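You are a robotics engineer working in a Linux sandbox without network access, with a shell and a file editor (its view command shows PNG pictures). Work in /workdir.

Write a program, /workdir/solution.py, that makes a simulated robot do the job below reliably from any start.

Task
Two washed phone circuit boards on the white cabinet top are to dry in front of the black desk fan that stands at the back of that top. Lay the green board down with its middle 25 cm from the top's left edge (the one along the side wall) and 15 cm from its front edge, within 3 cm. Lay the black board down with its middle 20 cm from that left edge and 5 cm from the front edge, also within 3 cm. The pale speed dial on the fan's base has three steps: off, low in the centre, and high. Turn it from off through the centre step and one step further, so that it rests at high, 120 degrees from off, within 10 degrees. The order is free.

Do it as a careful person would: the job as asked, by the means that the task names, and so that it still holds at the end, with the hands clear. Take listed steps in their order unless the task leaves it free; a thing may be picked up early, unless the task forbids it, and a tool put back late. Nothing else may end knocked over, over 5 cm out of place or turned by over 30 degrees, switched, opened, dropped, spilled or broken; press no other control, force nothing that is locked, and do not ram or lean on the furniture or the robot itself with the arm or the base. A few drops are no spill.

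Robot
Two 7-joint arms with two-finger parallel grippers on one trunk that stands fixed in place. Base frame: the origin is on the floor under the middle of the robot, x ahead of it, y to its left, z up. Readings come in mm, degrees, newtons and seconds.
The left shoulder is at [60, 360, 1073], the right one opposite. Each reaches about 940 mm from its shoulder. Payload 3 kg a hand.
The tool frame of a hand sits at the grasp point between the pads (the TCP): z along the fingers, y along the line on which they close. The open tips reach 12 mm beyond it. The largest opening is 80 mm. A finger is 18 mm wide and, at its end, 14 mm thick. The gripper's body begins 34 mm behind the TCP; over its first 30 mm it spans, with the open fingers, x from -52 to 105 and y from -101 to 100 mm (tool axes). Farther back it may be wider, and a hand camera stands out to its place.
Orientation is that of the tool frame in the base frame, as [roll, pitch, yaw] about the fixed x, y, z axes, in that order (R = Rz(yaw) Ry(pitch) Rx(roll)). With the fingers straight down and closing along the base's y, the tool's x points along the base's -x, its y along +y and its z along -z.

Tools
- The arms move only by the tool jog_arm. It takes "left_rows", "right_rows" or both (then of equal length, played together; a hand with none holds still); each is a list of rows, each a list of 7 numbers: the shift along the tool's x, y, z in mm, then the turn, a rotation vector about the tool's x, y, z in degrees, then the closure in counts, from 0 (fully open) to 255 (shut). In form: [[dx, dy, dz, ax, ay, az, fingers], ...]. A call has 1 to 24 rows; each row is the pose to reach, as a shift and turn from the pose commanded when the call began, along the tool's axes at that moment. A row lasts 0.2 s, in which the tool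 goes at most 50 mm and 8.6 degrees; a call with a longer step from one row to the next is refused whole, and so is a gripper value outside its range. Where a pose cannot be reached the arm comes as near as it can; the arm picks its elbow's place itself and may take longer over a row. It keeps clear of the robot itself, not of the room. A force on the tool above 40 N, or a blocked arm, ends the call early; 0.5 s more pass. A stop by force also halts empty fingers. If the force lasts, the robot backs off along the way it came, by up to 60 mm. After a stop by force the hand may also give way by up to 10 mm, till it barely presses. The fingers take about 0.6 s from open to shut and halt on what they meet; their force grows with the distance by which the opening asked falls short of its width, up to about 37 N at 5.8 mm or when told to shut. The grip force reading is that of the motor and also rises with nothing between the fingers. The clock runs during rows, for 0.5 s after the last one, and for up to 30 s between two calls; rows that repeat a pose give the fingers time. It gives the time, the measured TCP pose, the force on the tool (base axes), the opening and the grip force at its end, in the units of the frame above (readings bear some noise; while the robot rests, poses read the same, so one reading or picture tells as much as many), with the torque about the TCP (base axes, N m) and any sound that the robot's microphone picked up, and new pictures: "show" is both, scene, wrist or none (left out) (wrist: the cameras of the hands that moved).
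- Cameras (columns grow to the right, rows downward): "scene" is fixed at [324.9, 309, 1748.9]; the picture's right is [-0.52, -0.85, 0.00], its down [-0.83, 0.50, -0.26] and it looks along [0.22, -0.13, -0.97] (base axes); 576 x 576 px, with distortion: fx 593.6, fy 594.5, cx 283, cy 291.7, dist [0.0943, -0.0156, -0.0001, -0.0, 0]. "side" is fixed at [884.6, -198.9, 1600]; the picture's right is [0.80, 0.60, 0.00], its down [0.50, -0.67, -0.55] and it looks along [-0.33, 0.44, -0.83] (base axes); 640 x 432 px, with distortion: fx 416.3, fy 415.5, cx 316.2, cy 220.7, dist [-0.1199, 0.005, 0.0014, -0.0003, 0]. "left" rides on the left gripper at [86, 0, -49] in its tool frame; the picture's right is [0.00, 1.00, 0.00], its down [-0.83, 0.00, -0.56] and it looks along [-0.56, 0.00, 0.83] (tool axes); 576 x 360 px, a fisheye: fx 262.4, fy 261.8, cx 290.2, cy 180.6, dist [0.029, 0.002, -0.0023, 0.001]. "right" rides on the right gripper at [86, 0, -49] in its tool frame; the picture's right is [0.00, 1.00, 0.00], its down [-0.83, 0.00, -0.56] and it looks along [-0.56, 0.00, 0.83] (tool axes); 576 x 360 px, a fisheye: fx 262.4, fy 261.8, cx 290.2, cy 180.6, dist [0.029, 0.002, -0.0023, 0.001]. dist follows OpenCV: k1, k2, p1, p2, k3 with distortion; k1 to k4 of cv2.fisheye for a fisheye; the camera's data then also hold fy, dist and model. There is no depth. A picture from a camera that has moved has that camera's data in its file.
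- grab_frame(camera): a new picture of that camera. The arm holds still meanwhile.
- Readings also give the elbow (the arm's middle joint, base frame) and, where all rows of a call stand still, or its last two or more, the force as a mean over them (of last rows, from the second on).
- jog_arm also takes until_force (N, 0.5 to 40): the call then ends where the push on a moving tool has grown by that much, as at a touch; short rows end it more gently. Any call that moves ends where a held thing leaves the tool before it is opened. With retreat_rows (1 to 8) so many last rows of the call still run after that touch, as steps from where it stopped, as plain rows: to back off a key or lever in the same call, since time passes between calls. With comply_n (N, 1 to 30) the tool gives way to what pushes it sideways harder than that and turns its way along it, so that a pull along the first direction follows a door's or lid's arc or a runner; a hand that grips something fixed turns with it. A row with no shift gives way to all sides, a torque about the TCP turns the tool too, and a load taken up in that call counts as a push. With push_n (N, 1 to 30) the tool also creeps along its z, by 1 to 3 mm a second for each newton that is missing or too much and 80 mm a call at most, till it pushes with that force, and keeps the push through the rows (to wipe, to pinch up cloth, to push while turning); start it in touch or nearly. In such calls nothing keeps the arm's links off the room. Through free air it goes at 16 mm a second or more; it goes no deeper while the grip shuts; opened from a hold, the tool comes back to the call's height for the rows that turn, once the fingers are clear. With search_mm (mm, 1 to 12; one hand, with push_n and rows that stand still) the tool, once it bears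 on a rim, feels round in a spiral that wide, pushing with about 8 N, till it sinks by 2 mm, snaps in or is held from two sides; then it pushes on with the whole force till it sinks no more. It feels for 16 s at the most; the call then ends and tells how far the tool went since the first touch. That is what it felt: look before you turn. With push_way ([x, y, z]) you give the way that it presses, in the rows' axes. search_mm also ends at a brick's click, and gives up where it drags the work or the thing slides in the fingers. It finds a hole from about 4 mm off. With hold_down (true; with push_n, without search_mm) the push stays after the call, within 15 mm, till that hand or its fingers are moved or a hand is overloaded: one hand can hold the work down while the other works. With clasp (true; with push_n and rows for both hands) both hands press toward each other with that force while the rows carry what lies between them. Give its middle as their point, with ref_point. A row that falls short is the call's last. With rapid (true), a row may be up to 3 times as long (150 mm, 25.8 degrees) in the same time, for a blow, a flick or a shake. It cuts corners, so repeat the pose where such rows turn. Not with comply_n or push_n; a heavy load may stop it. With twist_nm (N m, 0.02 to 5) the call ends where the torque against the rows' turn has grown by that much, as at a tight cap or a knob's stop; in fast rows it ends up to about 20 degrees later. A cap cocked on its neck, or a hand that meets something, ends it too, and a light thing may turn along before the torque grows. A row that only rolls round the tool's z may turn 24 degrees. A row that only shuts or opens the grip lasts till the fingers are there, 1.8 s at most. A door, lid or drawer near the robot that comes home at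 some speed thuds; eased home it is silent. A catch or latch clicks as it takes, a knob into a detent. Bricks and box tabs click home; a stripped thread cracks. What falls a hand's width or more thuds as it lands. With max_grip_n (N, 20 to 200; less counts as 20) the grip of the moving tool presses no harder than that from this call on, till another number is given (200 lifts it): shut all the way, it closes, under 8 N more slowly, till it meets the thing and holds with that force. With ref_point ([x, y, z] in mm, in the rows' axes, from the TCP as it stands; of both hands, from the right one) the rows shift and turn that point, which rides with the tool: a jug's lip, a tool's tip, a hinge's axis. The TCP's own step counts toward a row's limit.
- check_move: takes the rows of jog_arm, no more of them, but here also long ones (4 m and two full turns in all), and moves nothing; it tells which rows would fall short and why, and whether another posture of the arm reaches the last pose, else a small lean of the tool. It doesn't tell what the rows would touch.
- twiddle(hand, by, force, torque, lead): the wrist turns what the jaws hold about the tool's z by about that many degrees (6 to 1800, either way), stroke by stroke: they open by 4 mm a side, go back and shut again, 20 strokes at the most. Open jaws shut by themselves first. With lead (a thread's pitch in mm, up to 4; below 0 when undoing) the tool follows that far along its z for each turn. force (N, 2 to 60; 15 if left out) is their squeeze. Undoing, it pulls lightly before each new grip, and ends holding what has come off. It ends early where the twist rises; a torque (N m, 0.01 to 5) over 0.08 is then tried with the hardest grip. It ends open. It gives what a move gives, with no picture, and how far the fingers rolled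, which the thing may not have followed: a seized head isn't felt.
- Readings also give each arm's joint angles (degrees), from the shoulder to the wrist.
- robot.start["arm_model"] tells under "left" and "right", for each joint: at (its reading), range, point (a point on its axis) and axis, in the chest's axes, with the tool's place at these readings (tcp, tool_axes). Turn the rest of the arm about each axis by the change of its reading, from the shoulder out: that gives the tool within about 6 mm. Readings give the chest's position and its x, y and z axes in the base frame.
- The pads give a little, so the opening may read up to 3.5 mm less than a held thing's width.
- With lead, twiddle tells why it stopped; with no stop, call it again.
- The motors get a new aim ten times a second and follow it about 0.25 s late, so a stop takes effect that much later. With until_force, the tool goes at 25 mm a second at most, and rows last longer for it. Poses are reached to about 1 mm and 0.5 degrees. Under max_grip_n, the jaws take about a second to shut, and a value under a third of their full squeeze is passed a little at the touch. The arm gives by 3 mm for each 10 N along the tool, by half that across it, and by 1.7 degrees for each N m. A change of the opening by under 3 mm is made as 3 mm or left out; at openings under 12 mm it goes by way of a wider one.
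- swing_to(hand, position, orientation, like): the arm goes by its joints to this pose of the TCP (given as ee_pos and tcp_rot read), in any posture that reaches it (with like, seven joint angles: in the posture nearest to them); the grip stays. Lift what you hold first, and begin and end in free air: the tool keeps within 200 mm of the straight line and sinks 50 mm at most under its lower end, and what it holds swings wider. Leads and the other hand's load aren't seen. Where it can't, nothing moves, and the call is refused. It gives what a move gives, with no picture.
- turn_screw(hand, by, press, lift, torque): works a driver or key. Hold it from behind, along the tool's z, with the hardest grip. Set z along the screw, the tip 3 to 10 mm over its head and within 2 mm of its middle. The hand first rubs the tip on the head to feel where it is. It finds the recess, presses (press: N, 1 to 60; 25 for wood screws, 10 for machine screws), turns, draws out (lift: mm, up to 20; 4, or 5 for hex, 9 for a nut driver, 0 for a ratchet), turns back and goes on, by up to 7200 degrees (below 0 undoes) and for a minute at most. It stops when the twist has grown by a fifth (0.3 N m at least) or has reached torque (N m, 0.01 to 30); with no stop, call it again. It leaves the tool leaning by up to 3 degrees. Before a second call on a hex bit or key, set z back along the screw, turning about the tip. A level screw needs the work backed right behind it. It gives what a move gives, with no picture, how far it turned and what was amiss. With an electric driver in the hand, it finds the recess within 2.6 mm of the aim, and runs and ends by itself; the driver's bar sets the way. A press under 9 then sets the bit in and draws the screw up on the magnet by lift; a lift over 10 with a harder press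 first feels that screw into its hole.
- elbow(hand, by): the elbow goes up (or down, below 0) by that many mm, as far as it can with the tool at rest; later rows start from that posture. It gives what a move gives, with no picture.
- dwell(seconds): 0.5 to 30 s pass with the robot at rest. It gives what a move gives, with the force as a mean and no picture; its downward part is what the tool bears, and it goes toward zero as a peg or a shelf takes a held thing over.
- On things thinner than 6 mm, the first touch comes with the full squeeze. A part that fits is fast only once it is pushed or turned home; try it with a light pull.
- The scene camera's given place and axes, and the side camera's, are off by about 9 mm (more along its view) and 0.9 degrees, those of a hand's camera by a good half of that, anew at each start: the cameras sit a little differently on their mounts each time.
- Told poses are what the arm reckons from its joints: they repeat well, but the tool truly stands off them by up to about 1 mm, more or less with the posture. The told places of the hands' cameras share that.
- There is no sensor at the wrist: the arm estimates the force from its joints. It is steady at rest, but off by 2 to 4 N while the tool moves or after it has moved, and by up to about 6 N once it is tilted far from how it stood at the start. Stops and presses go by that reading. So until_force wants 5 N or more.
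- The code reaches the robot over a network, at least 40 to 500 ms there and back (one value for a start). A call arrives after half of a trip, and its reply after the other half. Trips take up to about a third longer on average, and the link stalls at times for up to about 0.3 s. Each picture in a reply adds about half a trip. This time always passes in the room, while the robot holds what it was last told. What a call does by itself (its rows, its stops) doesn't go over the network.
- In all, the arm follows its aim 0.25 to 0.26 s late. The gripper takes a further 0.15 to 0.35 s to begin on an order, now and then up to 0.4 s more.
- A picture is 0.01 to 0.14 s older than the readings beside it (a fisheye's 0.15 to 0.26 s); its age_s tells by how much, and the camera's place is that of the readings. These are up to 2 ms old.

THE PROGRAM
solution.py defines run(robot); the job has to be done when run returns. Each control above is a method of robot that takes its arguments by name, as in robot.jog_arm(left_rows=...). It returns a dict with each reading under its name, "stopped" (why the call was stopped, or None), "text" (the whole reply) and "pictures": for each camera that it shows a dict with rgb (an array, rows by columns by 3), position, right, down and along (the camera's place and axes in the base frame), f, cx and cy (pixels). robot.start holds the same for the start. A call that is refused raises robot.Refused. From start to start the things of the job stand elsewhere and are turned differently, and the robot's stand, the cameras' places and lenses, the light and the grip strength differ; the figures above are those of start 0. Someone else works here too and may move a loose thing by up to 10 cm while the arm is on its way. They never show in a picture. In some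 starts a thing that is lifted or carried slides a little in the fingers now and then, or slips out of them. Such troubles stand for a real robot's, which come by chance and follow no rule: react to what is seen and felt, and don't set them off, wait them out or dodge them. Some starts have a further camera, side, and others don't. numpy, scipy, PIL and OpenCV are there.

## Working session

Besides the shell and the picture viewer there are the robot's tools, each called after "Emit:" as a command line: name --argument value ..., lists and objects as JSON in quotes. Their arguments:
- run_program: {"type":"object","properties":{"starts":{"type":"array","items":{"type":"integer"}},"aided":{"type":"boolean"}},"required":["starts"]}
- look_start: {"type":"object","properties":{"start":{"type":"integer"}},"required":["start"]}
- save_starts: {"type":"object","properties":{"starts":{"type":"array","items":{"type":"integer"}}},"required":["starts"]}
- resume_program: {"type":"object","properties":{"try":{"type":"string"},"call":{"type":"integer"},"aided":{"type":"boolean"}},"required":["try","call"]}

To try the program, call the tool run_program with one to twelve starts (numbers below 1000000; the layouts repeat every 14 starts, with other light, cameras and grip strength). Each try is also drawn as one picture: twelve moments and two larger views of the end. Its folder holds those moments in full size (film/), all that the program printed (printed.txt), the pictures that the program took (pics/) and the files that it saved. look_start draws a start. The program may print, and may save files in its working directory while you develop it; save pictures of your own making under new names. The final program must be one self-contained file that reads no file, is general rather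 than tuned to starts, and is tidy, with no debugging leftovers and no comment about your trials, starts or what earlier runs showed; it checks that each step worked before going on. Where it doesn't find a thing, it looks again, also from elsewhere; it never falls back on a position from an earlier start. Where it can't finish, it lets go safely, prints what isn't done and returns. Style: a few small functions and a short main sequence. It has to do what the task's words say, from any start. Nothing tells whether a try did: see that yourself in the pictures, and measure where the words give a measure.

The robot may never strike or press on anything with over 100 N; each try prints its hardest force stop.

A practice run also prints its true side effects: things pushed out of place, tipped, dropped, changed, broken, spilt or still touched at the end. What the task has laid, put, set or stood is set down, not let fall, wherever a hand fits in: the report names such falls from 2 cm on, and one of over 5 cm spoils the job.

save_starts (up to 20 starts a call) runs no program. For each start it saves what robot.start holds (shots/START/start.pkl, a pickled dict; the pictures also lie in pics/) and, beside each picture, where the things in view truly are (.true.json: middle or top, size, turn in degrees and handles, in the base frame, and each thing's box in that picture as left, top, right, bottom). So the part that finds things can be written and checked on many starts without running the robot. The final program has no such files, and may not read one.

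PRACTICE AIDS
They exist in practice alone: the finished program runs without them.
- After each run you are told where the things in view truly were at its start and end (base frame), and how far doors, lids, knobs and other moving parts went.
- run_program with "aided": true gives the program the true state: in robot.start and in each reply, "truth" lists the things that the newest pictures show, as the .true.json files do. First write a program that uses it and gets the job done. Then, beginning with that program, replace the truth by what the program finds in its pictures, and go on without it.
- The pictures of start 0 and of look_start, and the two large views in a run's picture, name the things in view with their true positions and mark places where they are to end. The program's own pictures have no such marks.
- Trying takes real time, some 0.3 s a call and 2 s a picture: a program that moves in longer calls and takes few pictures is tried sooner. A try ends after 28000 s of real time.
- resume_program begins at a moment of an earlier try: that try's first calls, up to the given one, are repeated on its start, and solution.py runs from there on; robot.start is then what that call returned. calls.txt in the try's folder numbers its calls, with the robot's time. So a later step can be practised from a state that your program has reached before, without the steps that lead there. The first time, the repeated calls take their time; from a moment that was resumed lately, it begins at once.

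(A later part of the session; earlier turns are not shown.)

Emit:
run_program --starts '[1,2,3,4,5]' --aided true

```text
start 1: the program ran to its end; ended at 358 s after 174 calls; force stops 0; side effects: none; picture: runs/011_start1/film.png
truly, at the start (base frame, mm): water-damaged green board middle [657.0, 143.0, 802.0], turned -83.0 degrees; spares cabinet top top [600.0, 190.0, 800.0], turned -90.0 degrees; water-damaged black board middle [499.0, 119.0, 802.0], turned 167.0 degrees; desk fan speed dial middle [787.0, 353.0, 847.0], turned to 0.0 degrees (shut 0.0, open 120.0); spray bottle trigger middle [567.0, 484.0, 1025.0], turned to -0.0 degrees (shut 0.0, open 20.0); clear beaker middle [545.0, -95.0, 853.0], turned -90.0 degrees; antistatic brush middle [468.0, -1.0, 804.0], turned -86.0 degrees; flux remover spray middle [580.0, 450.0, 935.0], turned -70.0 degrees; grey tool pot middle [650.0, -110.0, 840.0], turned -90.0 degrees; bath start key middle [679.0, -26.0, 850.0], slid to -0.0 (shut 0.0, open 2.0); bath lid middle [758.0, 0.0, 915.0], turned to -0.0 degrees (shut 0.0, open 105.0); blue opening pick middle [538.0, -215.0, 750.0], turned -81.0 degrees; blue opening pick middle [579.0, -214.0, 750.0], turned -100.0 degrees; ultrasonic bath middle [752.0, 0.0, 855.0], turned -90.0 degrees; blue opening pick middle [619.0, -214.0, 750.0], turned -95.0 degrees; desk fan vanes middle [815.0, 360.0, 1065.0], turned to 0.0 degrees (shut 0.0, open 180.0)
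truly, at the end (base frame, mm): water-damaged green board middle [595.0, 280.0, 802.0], turned -45.0 degrees; spares cabinet top top [600.0, 190.0, 800.0], turned -90.0 degrees; water-damaged black board middle [496.0, 331.0, 802.0], turned -165.0 degrees; desk fan speed dial middle [786.0, 353.0, 847.0], turned to 120.0 degrees (shut 0.0, open 120.0); spray bottle trigger middle [567.0, 484.0, 1025.0], turned to -0.0 degrees (shut 0.0, open 20.0); desk fan vanes middle [814.0, 361.0, 1065.0], turned to 272074.8 degrees (shut 0.0, open 180.0); bath lid middle [758.0, 0.0, 915.0], turned to -0.0 degrees (shut 0.0, open 105.0); warmer switch middle [537.0, -436.0, 783.0], slid to -0.0 (shut 0.0, open 16.0); bath start key middle [679.0, -26.0, 850.0], slid to -0.0 (shut 0.0, open 2.0); clear beaker middle [545.0, -95.0, 853.0], turned -90.0 degrees; antistatic brush middle [468.0, -1.0, 804.0], turned -86.0 degrees; screen warmer middle [620.0, -370.0, 785.0], turned -90.0 degrees; blue opening pick middle [538.0, -215.0, 750.0], turned -81.0 degrees; flux remover spray middle [580.0, 450.0, 935.0], turned -70.0 degrees; ultrasonic bath middle [752.0, 0.0, 855.0], turned -90.0 degrees
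truly, parts that move: desk fan speed dial turns from 0 (shut) to 120 (open) degrees: 0 at the start, 0 to 120 on the way, 120 at the end; spray bottle trigger turns from 0 (shut) to 20 (open) degrees: -0 at the start, -0 to -0 on the way, -0 at the end; bath start key slides from 0 (shut) to 2 (open) mm: -0 at the start, -0 to -0 on the way, -0 at the end; bath lid turns from 0 (shut) to 105 (open) degrees: -0 at the start, -0 to -0 on the way, -0 at the end; desk fan vanes turns from 0 (shut) to 180 (open) degrees: 0 at the start, 0 to 272075 on the way, 272075 at the end; warmer switch slides from 0 (shut) to 16 (open) mm: -0 at the start, -0 to -0 on the way, -0 at the end; batteries drawer slides from 0 (shut) to 340 (open) mm: 0 at the start, 0 to 0 on the way, 0 at the end; dial turns from 0 (shut) to 355 (open) degrees: 0 at the start, 0 to 0 on the way, 0 at the end

start 2: the program ran to its end; ended at 297 s after 152 calls; force stops 0; side effects: none; picture: runs/011_start2/film.png
truly, at the start (base frame, mm): water-damaged green board middle [635.0, 142.0, 802.0], turned 73.0 degrees; spares cabinet top top [600.0, 190.0, 800.0], turned -90.0 degrees; water-damaged black board middle [550.0, 104.0, 802.0], turned -93.0 degrees; desk fan speed dial middle [787.0, 353.0, 847.0], turned to 0.0 degrees (shut 0.0, open 120.0); spray bottle trigger middle [568.0, 484.0, 1025.0], turned to -0.0 degrees (shut 0.0, open 20.0); flux remover spray middle [580.0, 450.0, 935.0], turned -70.0 degrees; bath lid middle [758.0, 0.0, 915.0], turned to -0.0 degrees (shut 0.0, open 105.0); clear beaker middle [545.0, -95.0, 853.0], turned -90.0 degrees; bath start key middle [679.0, -26.0, 850.0], slid to -0.0 (shut 0.0, open 2.0); grey tool pot middle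 [650.0, -110.0, 840.0], turned -90.0 degrees; antistatic brush middle [468.0, -1.0, 804.0], turned -86.0 degrees; ultrasonic bath middle [752.0, 0.0, 855.0], turned -90.0 degrees; yellow microfibre cloth middle [774.0, 182.0, 801.0], its own corners [[701.0, 252.0, 804.0], [705.0, 115.0, 801.0], [842.0, 114.0, 804.0], [839.0, 252.0, 801.0]], 100% lying open; blue opening pick middle [579.0, -214.0, 750.0], turned -100.0 degrees; blue opening pick middle [538.0, -215.0, 750.0], turned -81.0 degrees; blue opening pick middle [619.0, -214.0, 750.0], turned -95.0 degrees
truly, at the end (base frame, mm): water-damaged green board middle [596.0, 282.0, 802.0], turned 75.0 degrees; spares cabinet top top [600.0, 190.0, 800.0], turned -90.0 degrees; water-damaged black board middle [494.0, 332.0, 802.0], turned -75.0 degrees; desk fan speed dial middle [787.0, 353.0, 847.0], turned to 120.0 degrees (shut 0.0, open 120.0); spray bottle trigger middle [568.0, 484.0, 1025.0], turned to -0.0 degrees (shut 0.0, open 20.0); desk fan vanes middle [815.0, 360.0, 1065.0], turned to 300772.4 degrees (shut 0.0, open 180.0); bath lid middle [758.0, 0.0, 915.0], turned to -0.0 degrees (shut 0.0, open 105.0); warmer switch middle [537.0, -436.0, 783.0], slid to -0.0 (shut 0.0, open 16.0); clear beaker middle [545.0, -95.0, 853.0], turned -90.0 degrees; bath start key middle [679.0, -26.0, 850.0], slid to -0.0 (shut 0.0, open 2.0); antistatic brush middle [468.0, -1.0, 804.0], turned -86.0 degrees; screen warmer middle [620.0, -370.0, 785.0], turned -90.0 degrees; blue opening pick middle [538.0, -215.0, 750.0], turned -81.0 degrees; flux remover spray middle [580.0, 450.0, 935.0], turned -70.0 degrees; ultrasonic bath middle [752.0, 0.0, 855.0], turned -90.0 degrees
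truly, parts that move: desk fan speed dial turns from 0 (shut) to 120 (open) degrees: 0 at the start, 0 to 120 on the way, 120 at the end; spray bottle trigger turns from 0 (shut) to 20 (open) degrees: -0 at the start, -0 to -0 on the way, -0 at the end; bath lid turns from 0 (shut) to 105 (open) degrees: -0 at the start, -0 to -0 on the way, -0 at the end; bath start key slides from 0 (shut) to 2 (open) mm: -0 at the start, -0 to -0 on the way, -0 at the end; warmer switch slides from 0 (shut) to 16 (open) mm: -0 at the start, -0 to -0 on the way, -0 at the end; desk fan vanes turns from 0 (shut) to 180 (open) degrees: 0 at the start, 0 to 300772 on the way, 300772 at the end; batteries drawer slides from 0 (shut) to 340 (open) mm: 0 at the start, 0 to 0 on the way, 0 at the end; dial turns from 0 (shut) to 355 (open) degrees: 0 at the start, 0 to 0 on the way, 0 at the end

start 3: the program ran to its end; ended at 134 s after 63 calls; force stops 0; side effects: none; picture: runs/011_start3/film.png
truly, at the start (base frame, mm): water-damaged green board middle [763.0, 139.0, 802.0], turned -115.0 degrees; spares cabinet top top [700.0, 190.0, 800.0], turned -90.0 degrees; water-damaged black board middle [661.0, 166.0, 802.0], turned 140.0 degrees; desk fan speed dial middle [887.0, 353.0, 847.0], turned to 0.0 degrees (shut 0.0, open 120.0); spray bottle trigger middle [668.0, 484.0, 1025.0], turned to -0.0 degrees (shut 0.0, open 20.0); antistatic brush middle [568.0, -1.0, 804.0], turned -86.0 degrees; clear beaker middle [645.0, -95.0, 853.0], turned -90.0 degrees; flux remover spray middle [680.0, 450.0, 935.0], turned -70.0 degrees; bath start key middle [779.0, -26.0, 850.0], slid to -0.0 (shut 0.0, open 2.0); grey tool pot middle [750.0, -110.0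, 840.0], turned -90.0 degrees; bath lid middle [858.0, 0.0, 915.0], turned to -0.0 degrees (shut 0.0, open 105.0); ultrasonic bath middle [852.0, 0.0, 855.0], turned -90.0 degrees; blue opening pick middle [638.0, -215.0, 750.0], turned -81.0 degrees; batteries drawer middle [714.0, 8.0, 677.0], slid to 0.0 (shut 0.0, open 340.0); blue opening pick middle [679.0, -214.0, 750.0], turned -100.0 degrees; blue opening pick middle [719.0, -215.0, 750.0], turned -95.0 degrees
truly, at the end (base frame, mm): water-damaged green board middle [763.0, 139.0, 802.0], turned -115.0 degrees; spares cabinet top top [700.0, 190.0, 800.0], turned -90.0 degrees; water-damaged black board middle [592.0, 333.0, 802.0], turned -165.0 degrees; desk fan speed dial middle [887.0, 353.0, 847.0], turned to 0.0 degrees (shut 0.0, open 120.0); desk fan vanes middle [915.0, 360.0, 1065.0], turned to 0.0 degrees (shut 0.0, open 180.0); bath lid middle [858.0, 0.0, 915.0], turned to -0.0 degrees (shut 0.0, open 105.0); bath start key middle [779.0, -26.0, 850.0], slid to -0.0 (shut 0.0, open 2.0); spray bottle trigger middle [668.0, 484.0, 1025.0], turned to -0.0 degrees (shut 0.0, open 20.0); ultrasonic bath middle [852.0, 0.0, 855.0], turned -90.0 degrees; yellow microfibre cloth middle [874.0, 182.0, 801.0], its own corners [[801.0, 252.0, 804.0], [805.0, 115.0, 801.0], [942.0, 114.0, 804.0], [939.0, 252.0, 801.0]], 100% lying open; desk fan middle [955.0, 371.0, 999.0], turned -75.0 degrees; dial middle [1000.0, 165.0, 848.0], turned to 0.0 degrees (shut 0.0, open 355.0); flux remover spray middle [680.0, 450.0, 935.0], turned -70.0 degrees; clear beaker middle [645.0, -95.0, 853.0], turned -90.0 degrees; grey tool pot middle [750.0, -110.0, 840.0], turned -90.0 degrees
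truly, parts that move: desk fan speed dial turns from 0 (shut) to 120 (open) degrees: 0 at the start, 0 to 0 on the way, 0 at the end; spray bottle trigger turns from 0 (shut) to 20 (open) degrees: -0 at the start, -0 to -0 on the way, -0 at the end; bath start key slides from 0 (shut) to 2 (open) mm: -0 at the start, -0 to -0 on the way, -0 at the end; bath lid turns from 0 (shut) to 105 (open) degrees: -0 at the start, -0 to -0 on the way, -0 at the end; batteries drawer slides from 0 (shut) to 340 (open) mm: 0 at the start, 0 to 0 on the way, 0 at the end; desk fan vanes turns from 0 (shut) to 180 (open) degrees: 0 at the start, 0 to 0 on the way, 0 at the end; dial turns from 0 (shut) to 355 (open) degrees: 0 at the start, 0 to 0 on the way, 0 at the end; screens drawer slides from 0 (shut) to 340 (open) mm: 0 at the start, 0 to 0 on the way, 0 at the end

start 4: the program ran to its end; ended at 482 s after 224 calls; force stops 0; side effects: none; picture: runs/011_start4/film.png
truly, at the start (base frame, mm): water-damaged green board middle [691.0, 102.0, 802.0], turned -7.0 degrees; spares cabinet top top [650.0, 190.0, 800.0], turned -90.0 degrees; water-damaged black board middle [599.0, 132.0, 802.0], turned -147.0 degrees; desk fan speed dial middle [837.0, 353.0, 847.0], turned to 0.0 degrees (shut 0.0, open 120.0); clear beaker middle [595.0, -95.0, 853.0], turned -90.0 degrees; antistatic brush middle [518.0, -1.0, 804.0], turned -86.0 degrees; spray bottle trigger middle [618.0, 484.0, 1025.0], turned to -0.0 degrees (shut 0.0, open 20.0); grey tool pot middle [700.0, -110.0, 840.0], turned -90.0 degrees; flux remover spray middle [630.0, 450.0, 935.0], turned -70.0 degrees; bath start key middle [729.0, -26.0, 850.0], slid to -0.0 (shut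 0.0, open 2.0); blue opening pick middle [588.0, -215.0, 750.0], turned -81.0 degrees; bath lid middle [808.0, 0.0, 915.0], turned to -0.0 degrees (shut 0.0, open 105.0); blue opening pick middle [629.0, -214.0, 750.0], turned -100.0 degrees; ultrasonic bath middle [802.0, 0.0, 855.0], turned -90.0 degrees; blue opening pick middle [669.0, -214.0, 750.0], turned -95.0 degrees; batteries drawer middle [664.0, 8.0, 677.0], slid to 0.0 (shut 0.0, open 340.0)
truly, at the end (base frame, mm): water-damaged green board middle [645.0, 285.0, 802.0], turned 45.0 degrees; spares cabinet top top [650.0, 190.0, 800.0], turned -90.0 degrees; water-damaged black board middle [546.0, 335.0, 802.0], turned -136.0 degrees; desk fan speed dial middle [837.0, 352.0, 847.0], turned to 120.0 degrees (shut 0.0, open 120.0); spray bottle trigger middle [618.0, 484.0, 1025.0], turned to -0.0 degrees (shut 0.0, open 20.0); desk fan vanes middle [865.0, 360.0, 1065.0], turned to 262897.0 degrees (shut 0.0, open 180.0); bath lid middle [808.0, 0.0, 915.0], turned to -0.0 degrees (shut 0.0, open 105.0); bath start key middle [729.0, -26.0, 850.0], slid to -0.0 (shut 0.0, open 2.0); clear beaker middle [595.0, -95.0, 853.0], turned -90.0 degrees; antistatic brush middle [518.0, -1.0, 804.0], turned -86.0 degrees; warmer switch middle [587.0, -436.0, 783.0], slid to -0.0 (shut 0.0, open 16.0); flux remover spray middle [630.0, 450.0, 935.0], turned -70.0 degrees
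truly, parts that move: desk fan speed dial turns from 0 (shut) to 120 (open) degrees: 0 at the start, 0 to 120 on the way, 120 at the end; spray bottle trigger turns from 0 (shut) to 20 (open) degrees: -0 at the start, -0 to -0 on the way, -0 at the end; bath start key slides from 0 (shut) to 2 (open) mm: -0 at the start, -0 to -0 on the way, -0 at the end; bath lid turns from 0 (shut) to 105 (open) degrees: -0 at the start, -0 to -0 on the way, -0 at the end; batteries drawer slides from 0 (shut) to 340 (open) mm: 0 at the start, 0 to 0 on the way, 0 at the end; warmer switch slides from 0 (shut) to 16 (open) mm: -0 at the start, -0 to -0 on the way, -0 at the end; desk fan vanes turns from 0 (shut) to 180 (open) degrees: 0 at the start, 0 to 262897 on the way, 262897 at the end; dial turns from 0 (shut) to 355 (open) degrees: 0 at the start, 0 to 0 on the way, 0 at the end

start 5: the program ran to its end; ended at 360 s after 163 calls; force stops 0; side effects: none; picture: runs/011_start5/film.png
truly, at the start (base frame, mm): water-damaged green board middle [660.0, 161.0, 802.0], turned 123.0 degrees; spares cabinet top top [600.0, 190.0, 800.0], turned -90.0 degrees; water-damaged black board middle [555.0, 139.0, 802.0], turned -45.0 degrees; desk fan speed dial middle [787.0, 353.0, 847.0], turned to 0.0 degrees (shut 0.0, open 120.0); bath lid middle [758.0, 0.0, 915.0], turned to -0.0 degrees (shut 0.0, open 105.0); bath start key middle [679.0, -26.0, 850.0], slid to -0.0 (shut 0.0, open 2.0); spray bottle trigger middle [568.0, 484.0, 1025.0], turned to -0.0 degrees (shut 0.0, open 20.0); ultrasonic bath middle [752.0, 0.0, 855.0], turned -90.0 degrees; clear beaker middle [545.0, -95.0, 853.0], turned -90.0 degrees; grey tool pot middle [650.0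, -110.0, 840.0], turned -90.0 degrees; flux remover spray middle [580.0, 450.0, 935.0], turned -70.0 degrees; antistatic brush middle [468.0, -1.0, 804.0], turned -86.0 degrees; yellow microfibre cloth middle [774.0, 182.0, 801.0], its own corners [[701.0, 252.0, 804.0], [705.0, 115.0, 801.0], [842.0, 114.0, 804.0], [839.0, 252.0, 801.0]], 100% lying open; batteries drawer middle [614.0, 8.0, 677.0], slid to 0.0 (shut 0.0, open 340.0); dial middle [900.0, 165.0, 848.0], turned to 0.0 degrees (shut 0.0, open 355.0); bath cleaning tablet middle [917.0, 67.0, 807.0], turned -90.0 degrees
truly, at the end (base frame, mm): water-damaged green board middle [598.0, 281.0, 802.0], turned 54.0 degrees; spares cabinet top top [600.0, 190.0, 800.0], turned -90.0 degrees; water-damaged black board middle [497.0, 332.0, 802.0], turned 15.0 degrees; desk fan speed dial middle [787.0, 352.0, 847.0], turned to 120.0 degrees (shut 0.0, open 120.0); spray bottle trigger middle [568.0, 484.0, 1025.0], turned to -0.0 degrees (shut 0.0, open 20.0); desk fan vanes middle [815.0, 360.0, 1065.0], turned to 278791.8 degrees (shut 0.0, open 180.0); bath lid middle [758.0, 0.0, 915.0], turned to -0.0 degrees (shut 0.0, open 105.0); warmer switch middle [537.0, -436.0, 783.0], slid to -0.0 (shut 0.0, open 16.0); bath start key middle [679.0, -26.0, 850.0], slid to -0.0 (shut 0.0, open 2.0); clear beaker middle [545.0, -95.0, 853.0], turned -90.0 degrees; antistatic brush middle [468.0, -1.0, 804.0], turned -86.0 degrees; screen warmer middle [620.0, -370.0, 785.0], turned -90.0 degrees; flux remover spray middle [580.0, 450.0, 935.0], turned -70.0 degrees; blue opening pick middle [538.0, -215.0, 750.0], turned -81.0 degrees; ultrasonic bath middle [752.0, 0.0, 855.0], turned -90.0 degrees
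truly, parts that move: desk fan speed dial turns from 0 (shut) to 120 (open) degrees: 0 at the start, 0 to 120 on the way, 120 at the end; bath lid turns from 0 (shut) to 105 (open) degrees: -0 at the start, -0 to -0 on the way, -0 at the end; bath start key slides from 0 (shut) to 2 (open) mm: -0 at the start, -0 to -0 on the way, -0 at the end; spray bottle trigger turns from 0 (shut) to 20 (open) degrees: -0 at the start, -0 to -0 on the way, -0 at the end; batteries drawer slides from 0 (shut) to 340 (open) mm: 0 at the start, 0 to 0 on the way, 0 at the end; dial turns from 0 (shut) to 355 (open) degrees: 0 at the start, 0 to 0 on the way, 0 at the end; warmer switch slides from 0 (shut) to 16 (open) mm: -0 at the start, -0 to -0 on the way, -0 at the end; desk fan vanes turns from 0 (shut) to 180 (open) degrees: 0 at the start, 0 to 278792 on the way, 278792 at the end
```

```bash
cd /workdir && python3 dev/sm.py 'runs/011_start*' | cut -c1-260
```

```text
011_start1 ely<=378 q7<=118 z801.6 
    grip(498,118 y-12 w44 room49) to y25 room41 < the black board is no longer where it was.> 
    grip(530,60 y-10 w44 room38) to y15 room40 T812 T812 
    grip(656,143 y-83 w38 room23) < there is no room for the hand on the way to t> 
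    grip(656,144 y-83 w38 room45) to y-45 room42 T812 T812 K(786.8,355.2,21) K(786.3,353.7,18) click click K(786.8,354.7,72) K(785.3,354.7,72) Fdial5
011_start2 ely<=374 q7<=118 z800.8 
    grip(550,103 y-2 w65 room42) to y15 room40 T812 T813 
    grip(633,142 y73 w38 room25) to y75 room42 T812 T812 K(788.2,354.0,24) K(787.2,354.5,18) click click < the dial was not seen clearly.> K(786.7,354.0,72) K(787.2,354.0,72) Fdial7
011_start3 ely<=377 q7<=101 z800.8 
    grip(660,166 y-39 w44 room36) to y15 room43 T812 T812 
    grip(763,139 y-24 w60 room8) to y-45 room36 < the arm fell short of its pose.> < arm fell short of its pose.> <boards' places and the dial.>
011_start4 ely<=371 q7<=106 z800.3 
    grip(599,131 y-56 w65 room36) to y15 room39 T813 STOP:: the held thing left the tool 
    grip(580,207 y34 w44 room36) to y35 room41 < the black board is no longer where it was.> 
    grip(567,137 y34 w44 room36) to y35 room42 T813 STOP:: the held thing left the tool 
    grip(547,308 y35 w44 room26) to y45 room26 T813 T813 < there is no room for the hand at the green bo> 
    grip(692,103 y-97 w60 room16) to y-45 room38 T813 T813 K(839.4,354.2,21) K(839.9,354.7,18) click click K(839.4,353.7,72) K(838.9,352.7,72) Fdial5
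011_start5 ely<=387 q7<=119 z801.4 
    grip(554,139 y-45 w44 room35) to y15 room42 < the black board is no longer where it was.> 
    grip(581,197 y-44 w44 room46) to y15 room41 T813 T812 
    grip(659,160 y32 w60 room18) to y-35 room28 T812 T813 K(787.8,352.5,21) K(788.3,353.5,18) click click K(788.3,352.5,72) K(788.3,352.5,72) Fdial7
```

```bash
cd /workdir && cat dev/sol.py
```

```text
"""Lays two circuit boards in front of the desk fan and turns the fan's dial to high.

The left hand does the work and its camera does the seeing. Lengths are in mm, angles in degrees.
A pose is [x, y, z, yaw, tilt]: the fingers point down and lean by tilt toward the heading yaw.
"""
from collections import namedtuple

import cv2
import numpy as np
from scipy.ndimage import map_coordinates
from scipy.optimize import least_squares
from scipy.spatial.transform import Rotation as Rot

# The job
PLACES = {"green": (150, 250), "black": (50, 200)}  # from the top's front edge and from its left edge
DIAL_TURN = 120  # from off to high, clockwise
DIAL_CLICKS = 2  # one at low, one at high

# The things
SIZES = {"green": (62.0, 40.0), "black": (67.5, 46.0)}  # as seen from above, 2 mm over the real size
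KNOB_RADIUS = 16
KNOB_LEVEL = 51  # of the knob's face, over the top

# The hand
SHUT = 255
FINGER_TIPS = 12  # beyond the grasp point
HAND_BOXES = [((-35, -102, 34), (35, 102, 999)), ((-105, -20, 34), (55, 20, 999))]  # ahead, left, up
YAW_RANGE = (-165, 80)
DIAL_YAW, DIAL_STROKE = 52, 24  # so the leaning hand passes between the fan's guard and the bottle
SURVEY_LEVEL = 1200
LOOK_SHIFTS = np.array([(0, 0), (-20, 30), (10, -30), (-50, 0), (0, 70), (-30, -70)] * 2)

UP = np.array([0.0, 0.0, 1.0])
Board = namedtuple("Board", "name xy deg")


class Failed(Exception):
    """A step did not work."""


def heading(deg):
    return np.array([np.cos(np.radians(deg)), np.sin(np.radians(deg)), 0.0])


def attitude(pose):
    return Rot.from_euler("ZY", [pose[3], 180 - pose[4]], degrees=True)


def distance(a, b):
    return np.hypot(a[0] - b[0], a[1] - b[1])


class Top(namedtuple("Top", "corner deg")):
    """The cabinet top: its front left corner and the heading of its left edge."""

    def at(self, back, right):
        return self.corner + back * heading(self.deg) + right * heading(self.deg - 90)

    @property
    def z(self):
        return self.corner[2]

    @property
    def box(self):
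        x, y, _ = self.corner
        return x - 30, x + 480, y - 700, y + 30


class View:
    """A picture of the hand camera, with the place that it was taken from."""

    def __init__(self, picture, tool, mount):
        self.cam, self.tool = picture, tool
        self.grey = np.log(np.asarray(picture["rgb"], np.float32).mean(-1) + 12)
        self.correct(mount)

    def correct(self, mount):
        """Applies the shift and turn, in tool axes, by which the camera sits off its told place."""
        self.eye = self.cam["position"] + self.tool.apply(mount[:3])
        turn = Rot.from_rotvec(self.tool.apply(mount[3:]), degrees=True)
        self.axes = turn.apply(np.array([self.cam[axis] for axis in ("right", "down", "along")]))

    def pixels(self, points):
        cam, q = self.cam, (points - self.eye) @ self.axes.T
        r = np.hypot(q[..., :1], q[..., 1:2]) + 1e-9
        angle = np.arctan2(r, q[..., 2:])
        bent = angle * np.polyval([*cam["dist"][::-1], 1], angle ** 2)
        return q[..., :2] / r * bent * [cam["f"], cam["fy"]] + [cam["cx"], cam["cy"]]

    def ground(self, pixels, z):
        cam = self.cam
        lens = np.array([[cam["f"], 0, cam["cx"]], [0, cam["fy"], cam["cy"]], [0, 0, 1]])
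        flat = cv2.fisheye.undistortPoints(pixels[:, None], lens, np.array(cam["dist"], float))[:, 0]
        rays = np.c_[flat, np.ones(len(flat))] @ self.axes
        return self.eye + rays * (z - self.eye[2]) / rays[:, 2:]

    def sample(self, plane):
        """Log brightness at a grid of points, and which of them lie in the picture."""
        px = self.pixels(plane).astype(np.float32)
        rows, columns = self.grey.shape
        u, v = px[..., 0] - self.cam["cx"], px[..., 1] - self.cam["cy"]
        seen = (np.abs(v) < rows / 2 - 4) & (np.hypot(u, v) < 0.47 * columns)
        return cv2.remap(self.grey, px, None, cv2.INTER_LINEAR, borderMode=cv2.BORDER_REPLICATE), seen

    def detail(self, plane):
        """Fine structure, scaled so that its products are correlations; soft shadows drop out."""
        grey, seen = self.sample(plane)
        fine = (blur(grey, 0.9) - blur(grey, 2.2)) * seen
        return fine / np.sqrt(blur(fine * fine, 3) + 0.012 ** 2)

    def slopes(self, plane, steep=0.025, sigma=1.1):
        """The way in which it grows brighter, at full length on edges that are well over steep."""
        grey, seen = self.sample(plane)
        slope = gradient(blur(grey, sigma)) * seen[..., None]
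        return slope / np.hypot(np.linalg.norm(slope, axis=-1, keepdims=True), steep)


class Hand:
    """Moves one hand through poses and keeps track of the pose that was last commanded."""

    def __init__(self, robot, side):
        self.robot, self.side, self.reply = robot, side, robot.start
        self.closure, self.mount, self.felt_levels = 0, np.zeros(6), []
        self.pos, self.rot = self.measured()

    def measured(self):
        angles = self.reply[self.side + "_tcp_rot"]
        return np.array(self.reply[self.side + "_ee_pos"]), Rot.from_euler("xyz", angles, degrees=True)

    @property
    def pose(self):
        yaw, pitch, _ = (self.rot * Rot.from_euler("y", 180, degrees=True)).as_euler("ZYX", degrees=True)
        return np.r_[self.pos, yaw, -pitch]

    def jog(self, poses, **options):
        """Plays one row for each pose; tells whether the call was stopped."""
        back = self.rot.inv()
        rows = [[*back.apply(pose[:3] - self.pos).tolist(),
                 *(back * attitude(pose)).as_rotvec(degrees=True).tolist(), self.closure] for pose in poses]
        self.reply = self.robot.jog_arm(**{self.side + "_rows": rows}, **options)
        stopped = bool(self.reply["stopped"])
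        self.pos, self.rot = self.measured() if stopped else (poses[-1][:3], attitude(poses[-1]))
        return stopped

    def move(self, goal, step=35, turn=7, **options):
        """Goes straight to a pose, by step and turn in each row."""
        start, goal = self.pose, np.array(goal, float)
        way = goal - start
        count = int(max(np.linalg.norm(way[:3]) / step, np.linalg.norm(way[3:]) / turn)) + 1
        poses = [*np.linspace(start, goal, count + 1)[1:], goal]
        for i in range(0, len(poses), 24):
            if self.jog(poses[i:i + 24], **options):
                raise Failed(self.reply["stopped"])
        if np.linalg.norm(self.measured()[0] - goal[:3]) > 8:
            raise Failed("the arm fell short of its pose")

    def level(self, z, **options):
        self.move(np.r_[self.pos[:2], z, self.pose[3:]], **options)

    def raise_elbow(self):
        """Left to itself the elbow drifts sideways; at its highest it is clear of the side wall."""
        self.reply = self.robot.elbow(hand=self.side, by=200)

    def touch_down(self):
        """Sinks slowly until the fingers, or what they hold, meet the top."""
        if not self.jog([self.pose - [0, 0, depth, 0, 0] for depth in range(2, 32, 2)], until_force=6):
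            raise Failed("the fingers did not meet the top")
        self.felt_levels.append(self.pos[2] - FINGER_TIPS)

    def grip(self, opening):
        """Opens or gently shuts the fingers; returns the opening that they reached."""
        self.closure = int(SHUT * (1 - min(opening, 80) / 80))
        self.jog([self.pose] * 8, max_grip_n=20)
        return self.opening

    @property
    def opening(self):
        return self.reply[self.side + "_opening"]

    def look(self, pose=None):
        if pose is not None:
            self.move(pose)
        self.pos, self.rot = self.measured()
        return View(self.robot.grab_frame(camera=self.side)["pictures"][self.side], self.rot, self.mount)


# Seeing the top

def blur(image, sigma):
    return cv2.GaussianBlur(image, (0, 0), sigma)


def gradient(image):
    return np.stack(np.gradient(image), -1)


def grid(x0, x1, y0, y1, z, step):
    x, y = np.meshgrid(np.arange(x0, x1, step), np.arange(y0, y1, step), indexing="ij")
    return np.stack([x, y, np.full_like(x, z, float)], -1)


def around(point, reach):
    return point[0] - reach, point[0] + reach, point[1] - reach, point[1] + reach


def best_cell(score):
    return np.unravel_index(score.argmax(), score.shape)


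def survey(hand, x, y):
    """Four views from above, side by side."""
    return [hand.look([x + dx, y + dy, SURVEY_LEVEL, 0, 0]) for dx, dy in ((0, 0), (0, 60), (60, 0), (35, -35))]


def stereo(views, depth=450.0, step=2.0):
    """Points in space on all edges that the views of a survey show."""
    eye = views[0].eye
    plane = grid(eye[0] - 50, eye[0] + 650, eye[1] - 520, eye[1] + 640, eye[2] - depth, step)
    first, *others = [view.detail(plane) for view in views]
    best, scale = np.zeros_like(first), np.ones_like(first)
    for s in np.arange(0.6, 2.6, 0.0125):
        match = np.ones_like(first)
        for view, image in zip(views[1:], others):
            dx, dy = (view.eye - eye)[:2] * (s - 1) / step
            moved = cv2.warpAffine(image, np.float32([[1, 0, dy], [0, 1, dx]]), first.shape[::-1])
            match = np.minimum(match, cv2.blur(first * moved, (13, 13)))
        scale[match > best] = s
        best = np.maximum(best, match)
    good = (best > 0.35) & (np.linalg.norm(gradient(first), axis=-1) > 0.5)
    return eye + (plane[good] - eye) / scale[good, None]


def commonest_level(cloud):
    counts, levels = np.histogram(cloud[:, 2], np.arange(600, 1000, 2))
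    return levels[np.convolve(counts, np.hanning(13), "same").argmax()]


def edge_votes(slopes, cells, normal):
    """For every cell: how clearly an edge that brightens along normal runs through these offsets from it."""
    cells = np.rint(cells).astype(int)
    reach = np.abs(cells).max(0)
    kernel = np.zeros(2 * reach + 1, np.float32)
    np.add.at(kernel, tuple((cells + reach).T), 1 / len(cells))
    return cv2.filter2D(slopes @ normal.astype(np.float32), -1, kernel, borderType=cv2.BORDER_CONSTANT)


def find_corner(views, z):
    """The top, by the corner where its long front edge meets its left edge; None if that is not seen."""
    x, y, _ = views[0].eye
    plane = grid(x - 60, x + 450, y - 300, y + 650, z, 2.0)
    slopes = np.mean([view.slopes(plane, steep=0.1) for view in views], 0)
    best, top = 0.4, None
    for deg in np.arange(-10, 10.1, 0.5):
        back, right = heading(deg)[:2], heading(deg - 90)[:2]
        front = edge_votes(slopes, np.arange(3, 200)[:, None] * right, back)
        left = edge_votes(slopes, np.arange(3, 35)[:, None] * back, right)
        score = np.sqrt(np.maximum(front, 0) * np.maximum(left, 0))
        if score.max() > best:
            best, top = score.max(), Top(plane[best_cell(score)], deg)
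    return top


def peak(values):
    """Where the parabola through three values is highest, from the middle one."""
    before, middle, after = values
    return np.clip(0.5 * (before - after) / min(before - 2 * middle + after, -1e-6), -1, 1)


def match_patches(first, other, box, z, step=1.25, half=14, reach=26):
    """Pixels of two views that show the same spots of a plane."""
    plane, rim = grid(*box, z, step), half + reach
    a, b = first.detail(plane), other.detail(plane)
    spots = cv2.goodFeaturesToTrack(a[rim:-rim, rim:-rim], 120, 0.1, 9, blockSize=11)
    here, there = [], []
    for j, i in [] if spots is None else spots[:, 0].astype(int) + rim:
        fit = cv2.matchTemplate(b[i - rim:i + rim + 1, j - rim:j + rim + 1],
                                a[i - half:i + half + 1, j - half:j + half + 1], cv2.TM_CCORR_NORMED)
        k, m = np.add(best_cell(fit[1:-1, 1:-1]), 1)
        if fit[k, m] > 0.6:
            shift = [k + peak(fit[k - 1:k + 2, m]) - reach, m + peak(fit[k, m - 1:m + 2]) - reach, 0]
            here.append(plane[i, j])
            there.append(plane[i, j] + step * np.array(shift))
    if len(here) < 6:
        raise Failed("too little of the top was seen to calibrate the camera")
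    return first.pixels(np.array(here)), other.pixels(np.array(there))


def calibrate(views, box, z):
    """How the camera sits on its mount, and the level of the flat things, so that all views agree."""
    first, *others = views

    def gaps(guess):
        mount, level = guess[:6], guess[6]
        for view in views:
            view.correct(mount)
        apart = [view.ground(there, level) - first.ground(here, level) for view, (here, there) in zip(others, pairs)]
        return np.r_[np.concatenate(apart)[:, :2].ravel(), mount / [10, 10, 10, 1.5, 1.5, 1.5]]

    guess = np.r_[np.zeros(6), z]
    for spread in (3.0, 0.5):
        pairs = [match_patches(first, view, box, guess[6]) for view in others]
        guess = least_squares(gaps, guess, loss="cauchy", f_scale=spread, x_scale=[1, 1, 1, .2, .2, .2, 1]).x
        misfit = np.median(np.abs(gaps(guess)))
    if misfit > 1.2:
        raise Failed("the views of the top do not agree")
    return guess[:6], guess[6]


def find_top(hand, shift):
    """Finds the cabinet top, and calibrates the camera on the flat things that lie on it."""
    hand.mount = np.zeros(6)
    views = survey(hand, *(shift + [450, 170]))
    top = find_corner(views, commonest_level(stereo(views)))
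    if top is None:
        raise Failed("the corner of the top was not seen")
    middle = top.at(130, 400) + [*shift / 3, 0]
    turned = [hand.look([*(middle - back * heading(yaw) + up * UP), yaw, tilt])
              for back, up, yaw, tilt in ((20, 300, 0, 0), (60, 220, 70, 0), (40, 190, 0, -25), (60, 220, -80, 0))]
    hand.mount, level = calibrate(turned + views, around(middle, 200), top.z)
    top = find_corner(views, level - 3)  # the pattern on the boards lies about that far over the top
    if top is None:
        raise Failed("the corner of the top was not seen")
    return top


# Seeing the boards

def outline(deg, size):
    """Points on the four sides of a rectangle, and the sides' outward normals."""
    u, v = heading(deg)[:2], heading(deg + 90)[:2]
    run = np.linspace(-0.38, 0.38, 16)[:, None]
    ends, flanks, normals = run * size[1] * v, run * size[0] * u, np.array([u, -u, v, -v])
    return np.array([ends, ends, flanks, flanks]) + (normals * np.repeat(size, 2)[:, None] / 2)[:, None], normals


def side_votes(slopes, deg, size):
    """For every cell: how clearly each side of a dark rectangle of about this size shows round it."""
    return np.array([cv2.dilate(edge_votes(slopes, *side), np.ones((5, 5))) for side in zip(*outline(deg, size))])


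def fit_outline(slopes, cell, deg, size):
    """Moves each side of a rectangle onto the steepest edge near it: its middle, turn and size."""
    shifts, fits = np.arange(-4, 4.1, 0.25), []
    for turn in deg + np.arange(-5, 5.1, 0.5):
        points, normals = outline(turn, size)
        at = np.moveaxis(cell + points + shifts[:, None, None, None] * normals[:, None], -1, 0)
        rise = sum(map_coordinates(slopes[..., k], at, order=1).mean(-1) * normals[:, k] for k in (0, 1))
        out = shifts[rise.argmax(0)]
        fits.append((rise.max(0).sum(), cell + out @ normals / 2, turn, size + out[::2] + out[1::2]))
    return max(fits, key=lambda fit: fit[0])[1:]


def spot_boards(view, top):
    """The rectangles in a view that have the size of a board, the clearest first."""
    plane, size = grid(*top.box, top.z + 2, 1.0), np.mean(list(SIZES.values()), 0)
    slopes, soft_slopes = view.slopes(plane), view.slopes(plane, steep=0.25)
    votes = np.array([side_votes(slopes, deg, size).min(0) for deg in range(0, 180, 5)])
    score, boards = votes.max(0), []
    while score.max() > 0.65:
        i, j = best_cell(score)
        cv2.circle(score, (int(j), int(i)), 30, 0, -1)
        cell, deg, seen = fit_outline(soft_slopes, np.array([i, j]), 5 * votes[:, i, j].argmax(), size)
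        name = min(SIZES, key=lambda name: distance(seen, SIZES[name]))
        if distance(seen, SIZES[name]) < 4:
            boards.append(Board(name, plane[0, 0, :2] + cell, deg))
    return boards


def find_boards(views, top):
    """The boards by name. Only what lies flat on the top shows at one place in several views."""
    spotted = [board for view in views for board in spot_boards(view, top)]
    boards = {}
    for name in SIZES:
        alike = [board for board in spotted if board.name == name]
        same = max(([b for b in alike if distance(a.xy, b.xy) < 3] for a in alike), key=len, default=[])
        if len(same) > 1:
            boards[name] = same[0]._replace(xy=np.mean([board.xy for board in same], 0))
    return boards


def still_lies(view, board, top):
    plane = grid(*around(board.xy, 60), top.z + 3, 1.0)
    return side_votes(view.slopes(plane), board.deg, SIZES[board.name])[:, 58:63, 58:63].mean(0).max() > 0.7


# Laying the boards

def in_frame(cloud, origin, deg):
    return Rot.from_euler("z", -deg, degrees=True).apply(cloud - origin)


def clearance(cloud, pose, boxes=HAND_BOXES, strays=8):
    """How far the boxes of an upright hand stay from the cloud, a few stray points aside."""
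    local = in_frame(cloud, pose[:3], pose[3])
    gaps = [np.linalg.norm(local - np.clip(local, *box), axis=1) for box in boxes]
    return np.sort(np.r_[np.min(gaps, 0), np.full(strays + 1, np.inf)])[strays]


def choose_grip(cloud, board, top):
    """The pose and width of the grip that keeps the hand off tall things and the fingers on bare top."""
    size, middle = np.array(SIZES[board.name]), np.r_[board.xy, top.z + FINGER_TIPS]
    others = cloud[(np.abs(in_frame(cloud, middle, board.deg)[:, :2]) > size / 2 + 4).any(1)]
    grips = []
    for quarters in range(-4, 2):
        pose, across = np.r_[middle, board.deg + 90 * quarters, 0], quarters % 2 == 0
        width = size[1 if across else 0] - 2
        reach = min(width + 16, 80) / 2 + 14
        room = clearance(cloud[cloud[:, 2] > top.z + 25], pose)
        bare = clearance(others, pose, [((-9, -reach, -30), (9, reach, 34))], strays=3)
        if YAW_RANGE[0] <= pose[3] <= YAW_RANGE[1] and room > 4:
            merit = 12 * np.log(min(room, 90)) + 3 * min(bare, 5) + 6 * across - 0.02 * abs(pose[3])
            grips.append((merit, pose, width))
    if not grips:
        raise Failed(f"there is no room for the hand at the {board.name} board")
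    return max(grips, key=lambda grip: grip[0])[1:]


def choose_route(cloud, start, goal, top):
    """Poses from the grip to the goal, turning half way, that keep the hand farthest from tall things."""
    tall, half = cloud[cloud[:, 2] > top.z + 25], (start[:2] + goal[:2]) / 2
    routes = []
    for yaw in range(YAW_RANGE[0], YAW_RANGE[1] + 1, 10):
        route = np.array([start, [*half, *start[2:]], [*half, start[2], yaw, 0], [*goal[:2], start[2], yaw, 0]])
        poses = np.linspace(route[:-1], route[1:], 5)[1:].reshape(-1, 5)
        room = min(clearance(tall, pose) for pose in poses)
        if room > 4:
            arrival = clearance(tall, route[-1])
            routes.append((min(room, 25) + min(arrival, 40) - 0.02 * abs(yaw - start[3]), route))
    if not routes:
        raise Failed("there is no room for the hand on the way to the board's place")
    return max(routes, key=lambda route: route[0])[1]


def pinch(hand, top, board, pose, width):
    """Comes down round a board until the fingers touch the top, and grips it by its edges."""
    hand.grip(width + 16)
    hand.move(np.r_[pose[:2], SURVEY_LEVEL, pose[3:]])
    hand.raise_elbow()
    hand.level(pose[2] + 12, step=10, until_force=8)
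    if not still_lies(hand.look(), board, top):
        raise Failed(f"the {board.name} board is no longer where it was")
    hand.touch_down()
    if abs(hand.grip(0) - width) > 4:
        raise Failed(f"the fingers did not get the {board.name} board")


def carry(hand, top, cloud, board, goal):
    """Takes a board and carries it low over the top to the goal."""
    pose, width = choose_grip(cloud, board, top)
    route = choose_route(cloud, pose, goal, top)
    pinch(hand, top, board, pose, width)
    level = hand.pos[2] + 17
    for pose in route:
        hand.move(np.r_[pose[:2], level, pose[3:]], step=15)
        hand.raise_elbow()
        if abs(hand.opening - width) > 4:
            raise Failed(f"the {board.name} board slipped from the fingers")


def release(hand):
    """Lets go, having set down what the hand carries, and takes the hand up over everything."""
    *place, yaw, tilt = hand.pose
    leaning = tilt > 10
    if hand.closure == SHUT and hand.grip(0) > 10:
        if not leaning:
            hand.touch_down()
        hand.grip(hand.opening + 16)
    if leaning:
        for back, up, lean in ((60, 5, tilt), (130, 80, tilt), (220, 240, 0)):
            hand.move([*(place - back * heading(DIAL_YAW) + up * UP), yaw, lean])
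    hand.level(SURVEY_LEVEL)
    hand.raise_elbow()


def lay_boards(hand, shift, top):
    """Brings one board that is not at its place there; true if both lay at their places already."""
    hand.grip(80)
    views = survey(hand, *(shift + top.at(40, 360)[:2]))
    boards = find_boards(views, top)
    goals = {name: top.at(*place) for name, place in PLACES.items()}
    astray = [board for board in boards.values() if distance(board.xy, goals[board.name]) > 12]
    if astray:
        in_the_way = min(astray, key=lambda b: min(distance(b.xy, goals[n]) for n in goals if n != b.name))
        carry(hand, top, stereo(views), in_the_way, goals[in_the_way.name])
    elif len(boards) < len(PLACES):
        raise Failed(f"the {' and the '.join(name for name in PLACES if name not in boards)} board was not seen")
    return not astray


# Turning the dial

def spot_knob(view, top):
    """Roughly where a pale spot of the knob's size lies in a dark ring; None if there is none."""
    plane = grid(*top.box, top.z + KNOB_LEVEL - 4, 2.0)
    grey, seen = view.sample(plane)
    ring = cv2.circle(np.zeros((41, 41), np.uint8), (20, 20), 19, 1)
    score = (cv2.erode(blur(grey, 1), np.ones((7, 7))) - cv2.dilate(blur(grey, 2.5), ring)) * seen
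    return plane[best_cell(score)] + 4 * UP if score.max() > 0.5 else None


def knob_shape(sight, deg, step, half):
    """The knob's outline on the level of its face, seen along sight, with the pointer toward deg."""
    body = [KNOB_RADIUS * heading(a) + up * UP for a in range(0, 360, 15) for up in (-15, 0)]
    pointer = [ahead * heading(deg) + side * heading(deg + 90) + up * UP
               for ahead in (-18, 18) for side in (-4, 4) for up in (0, 11)]
    mask = np.zeros((2 * half + 1, 2 * half + 1), np.uint8)
    for part in (body, pointer):
        rays = sight + part
        cells = (rays * sight[2] / rays[:, 2:] - sight)[:, 1::-1] / step + half
        cv2.fillConvexPoly(mask, cv2.convexHull(np.rint(16 * cells).astype(np.int32)), 255, shift=4)
    return blur(mask.astype(np.float32), 1.5)


def fit_knob(view, near, step=0.5, half=84):
    """The middle of the knob's face and the heading of its pointer, up to a half turn."""
    plane = grid(*around(near, 70), near[2], step)
    slopes = view.slopes(plane, steep=0.05, sigma=2)
    fits = np.array([cv2.matchTemplate(slopes, gradient(knob_shape(near - view.eye, deg, step, half)),
                                       cv2.TM_CCORR_NORMED) for deg in range(0, 180, 3)])
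    if fits.max() < 0.3:
        raise Failed("the dial was not seen clearly")
    k, i, j = best_cell(fits)
    return plane[i + half, j + half], 3 * k


def find_knob(hand, shift, top):
    """Looks for the knob from above, then measures it from two nearer places."""
    near = spot_knob(hand.look([*(top.at(120, 330)[:2] + shift), SURVEY_LEVEL - 100, 0, 0]), top)
    if near is None:
        raise Failed("the dial was not seen")
    fits = [fit_knob(hand.look([*(near - back * heading(yaw) + up * UP), yaw, 0]), near)
            for back, up, yaw in ((220, 250, 45), (165, 180, 40))]
    if distance(fits[0][0], fits[1][0]) > 5:
        raise Failed("the views of the dial do not agree")
    return (fits[0][0] + fits[1][0]) / 2, fits[1][1]


def twist(hand, middle, by):
    """Turns the knob clockwise in short strokes, from under the fan's guard; returns the clicks heard."""
    def at_knob(yaw, back=3, up=0):
        return [*(middle - back * heading(yaw) + up * UP), yaw, 45]

    strokes, clicks = int(np.ceil(by / DIAL_STROKE)), 0
    hand.grip(55)
    hand.move(at_knob(DIAL_YAW, 130, 80))
    hand.move(at_knob(DIAL_YAW, 60, 5))
    hand.move(at_knob(DIAL_YAW), until_force=8)
    for _ in range(strokes):
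        hand.move(at_knob(DIAL_YAW + by / strokes / 2), turn=4)
        if abs(hand.grip(0) - 2 * KNOB_RADIUS) > 5:
            raise Failed("the fingers did not get the dial")
        hand.move(at_knob(DIAL_YAW - by / strokes / 2), turn=3)
        clicks += "click" in str(hand.reply.get("heard"))
        hand.grip(55)
    hand.move(at_knob(DIAL_YAW), turn=4)
    return clicks


def set_dial(hand, shift, top, dial):
    """Turns the dial by what is still missing; true if its pointer and its clicks show it at high already."""
    knob, pointer = find_knob(hand, shift, top)
    turned = (dial.setdefault("off", pointer) - pointer + 30) % 180 - 30
    if turned >= DIAL_TURN - (20 if dial["clicks"] >= DIAL_CLICKS else 0):
        return True
    level = min(hand.felt_levels, default=top.z) + KNOB_LEVEL + 3
    dial["clicks"] += twist(hand, np.r_[knob[:2], level], max(DIAL_TURN - turned, 8))
    return False


# The sequence

def keep_at(step, hand, *arguments):
    """Repeats a step, looking from another place each time, until it has a result."""
    for shift in LOOK_SHIFTS:
        try:
            result = step(hand, shift, *arguments)
        except (Failed, hand.robot.Refused) as failure:
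            print(f"Looking again: {failure}.")
            result = None
        release(hand)
        if result:
            return result
    return None


def run(robot):
    hand, done = Hand(robot, "left"), {"the boards' places": False, "the dial": False}
    try:
        Hand(robot, "right").move([350, -330, 1130, 0, 0])
        hand.move([370, 330, 1150, 0, 0])
        top = keep_at(find_top, hand)
        if top:
            done["the boards' places"] = keep_at(lay_boards, hand, top)
            done["the dial"] = keep_at(set_dial, hand, top, {"clicks": 0})
            done["the boards' places"] = keep_at(lay_boards, hand, top)
    except (Failed, robot.Refused) as failure:
        print(f"Giving up: {failure}.")
        hand.grip(hand.opening + 16)
    missing = [part for part in done if not done[part]]
    print("Not done: " + " and ".join(missing) + "." if missing else "Both boards are laid and the dial is at high.")
```

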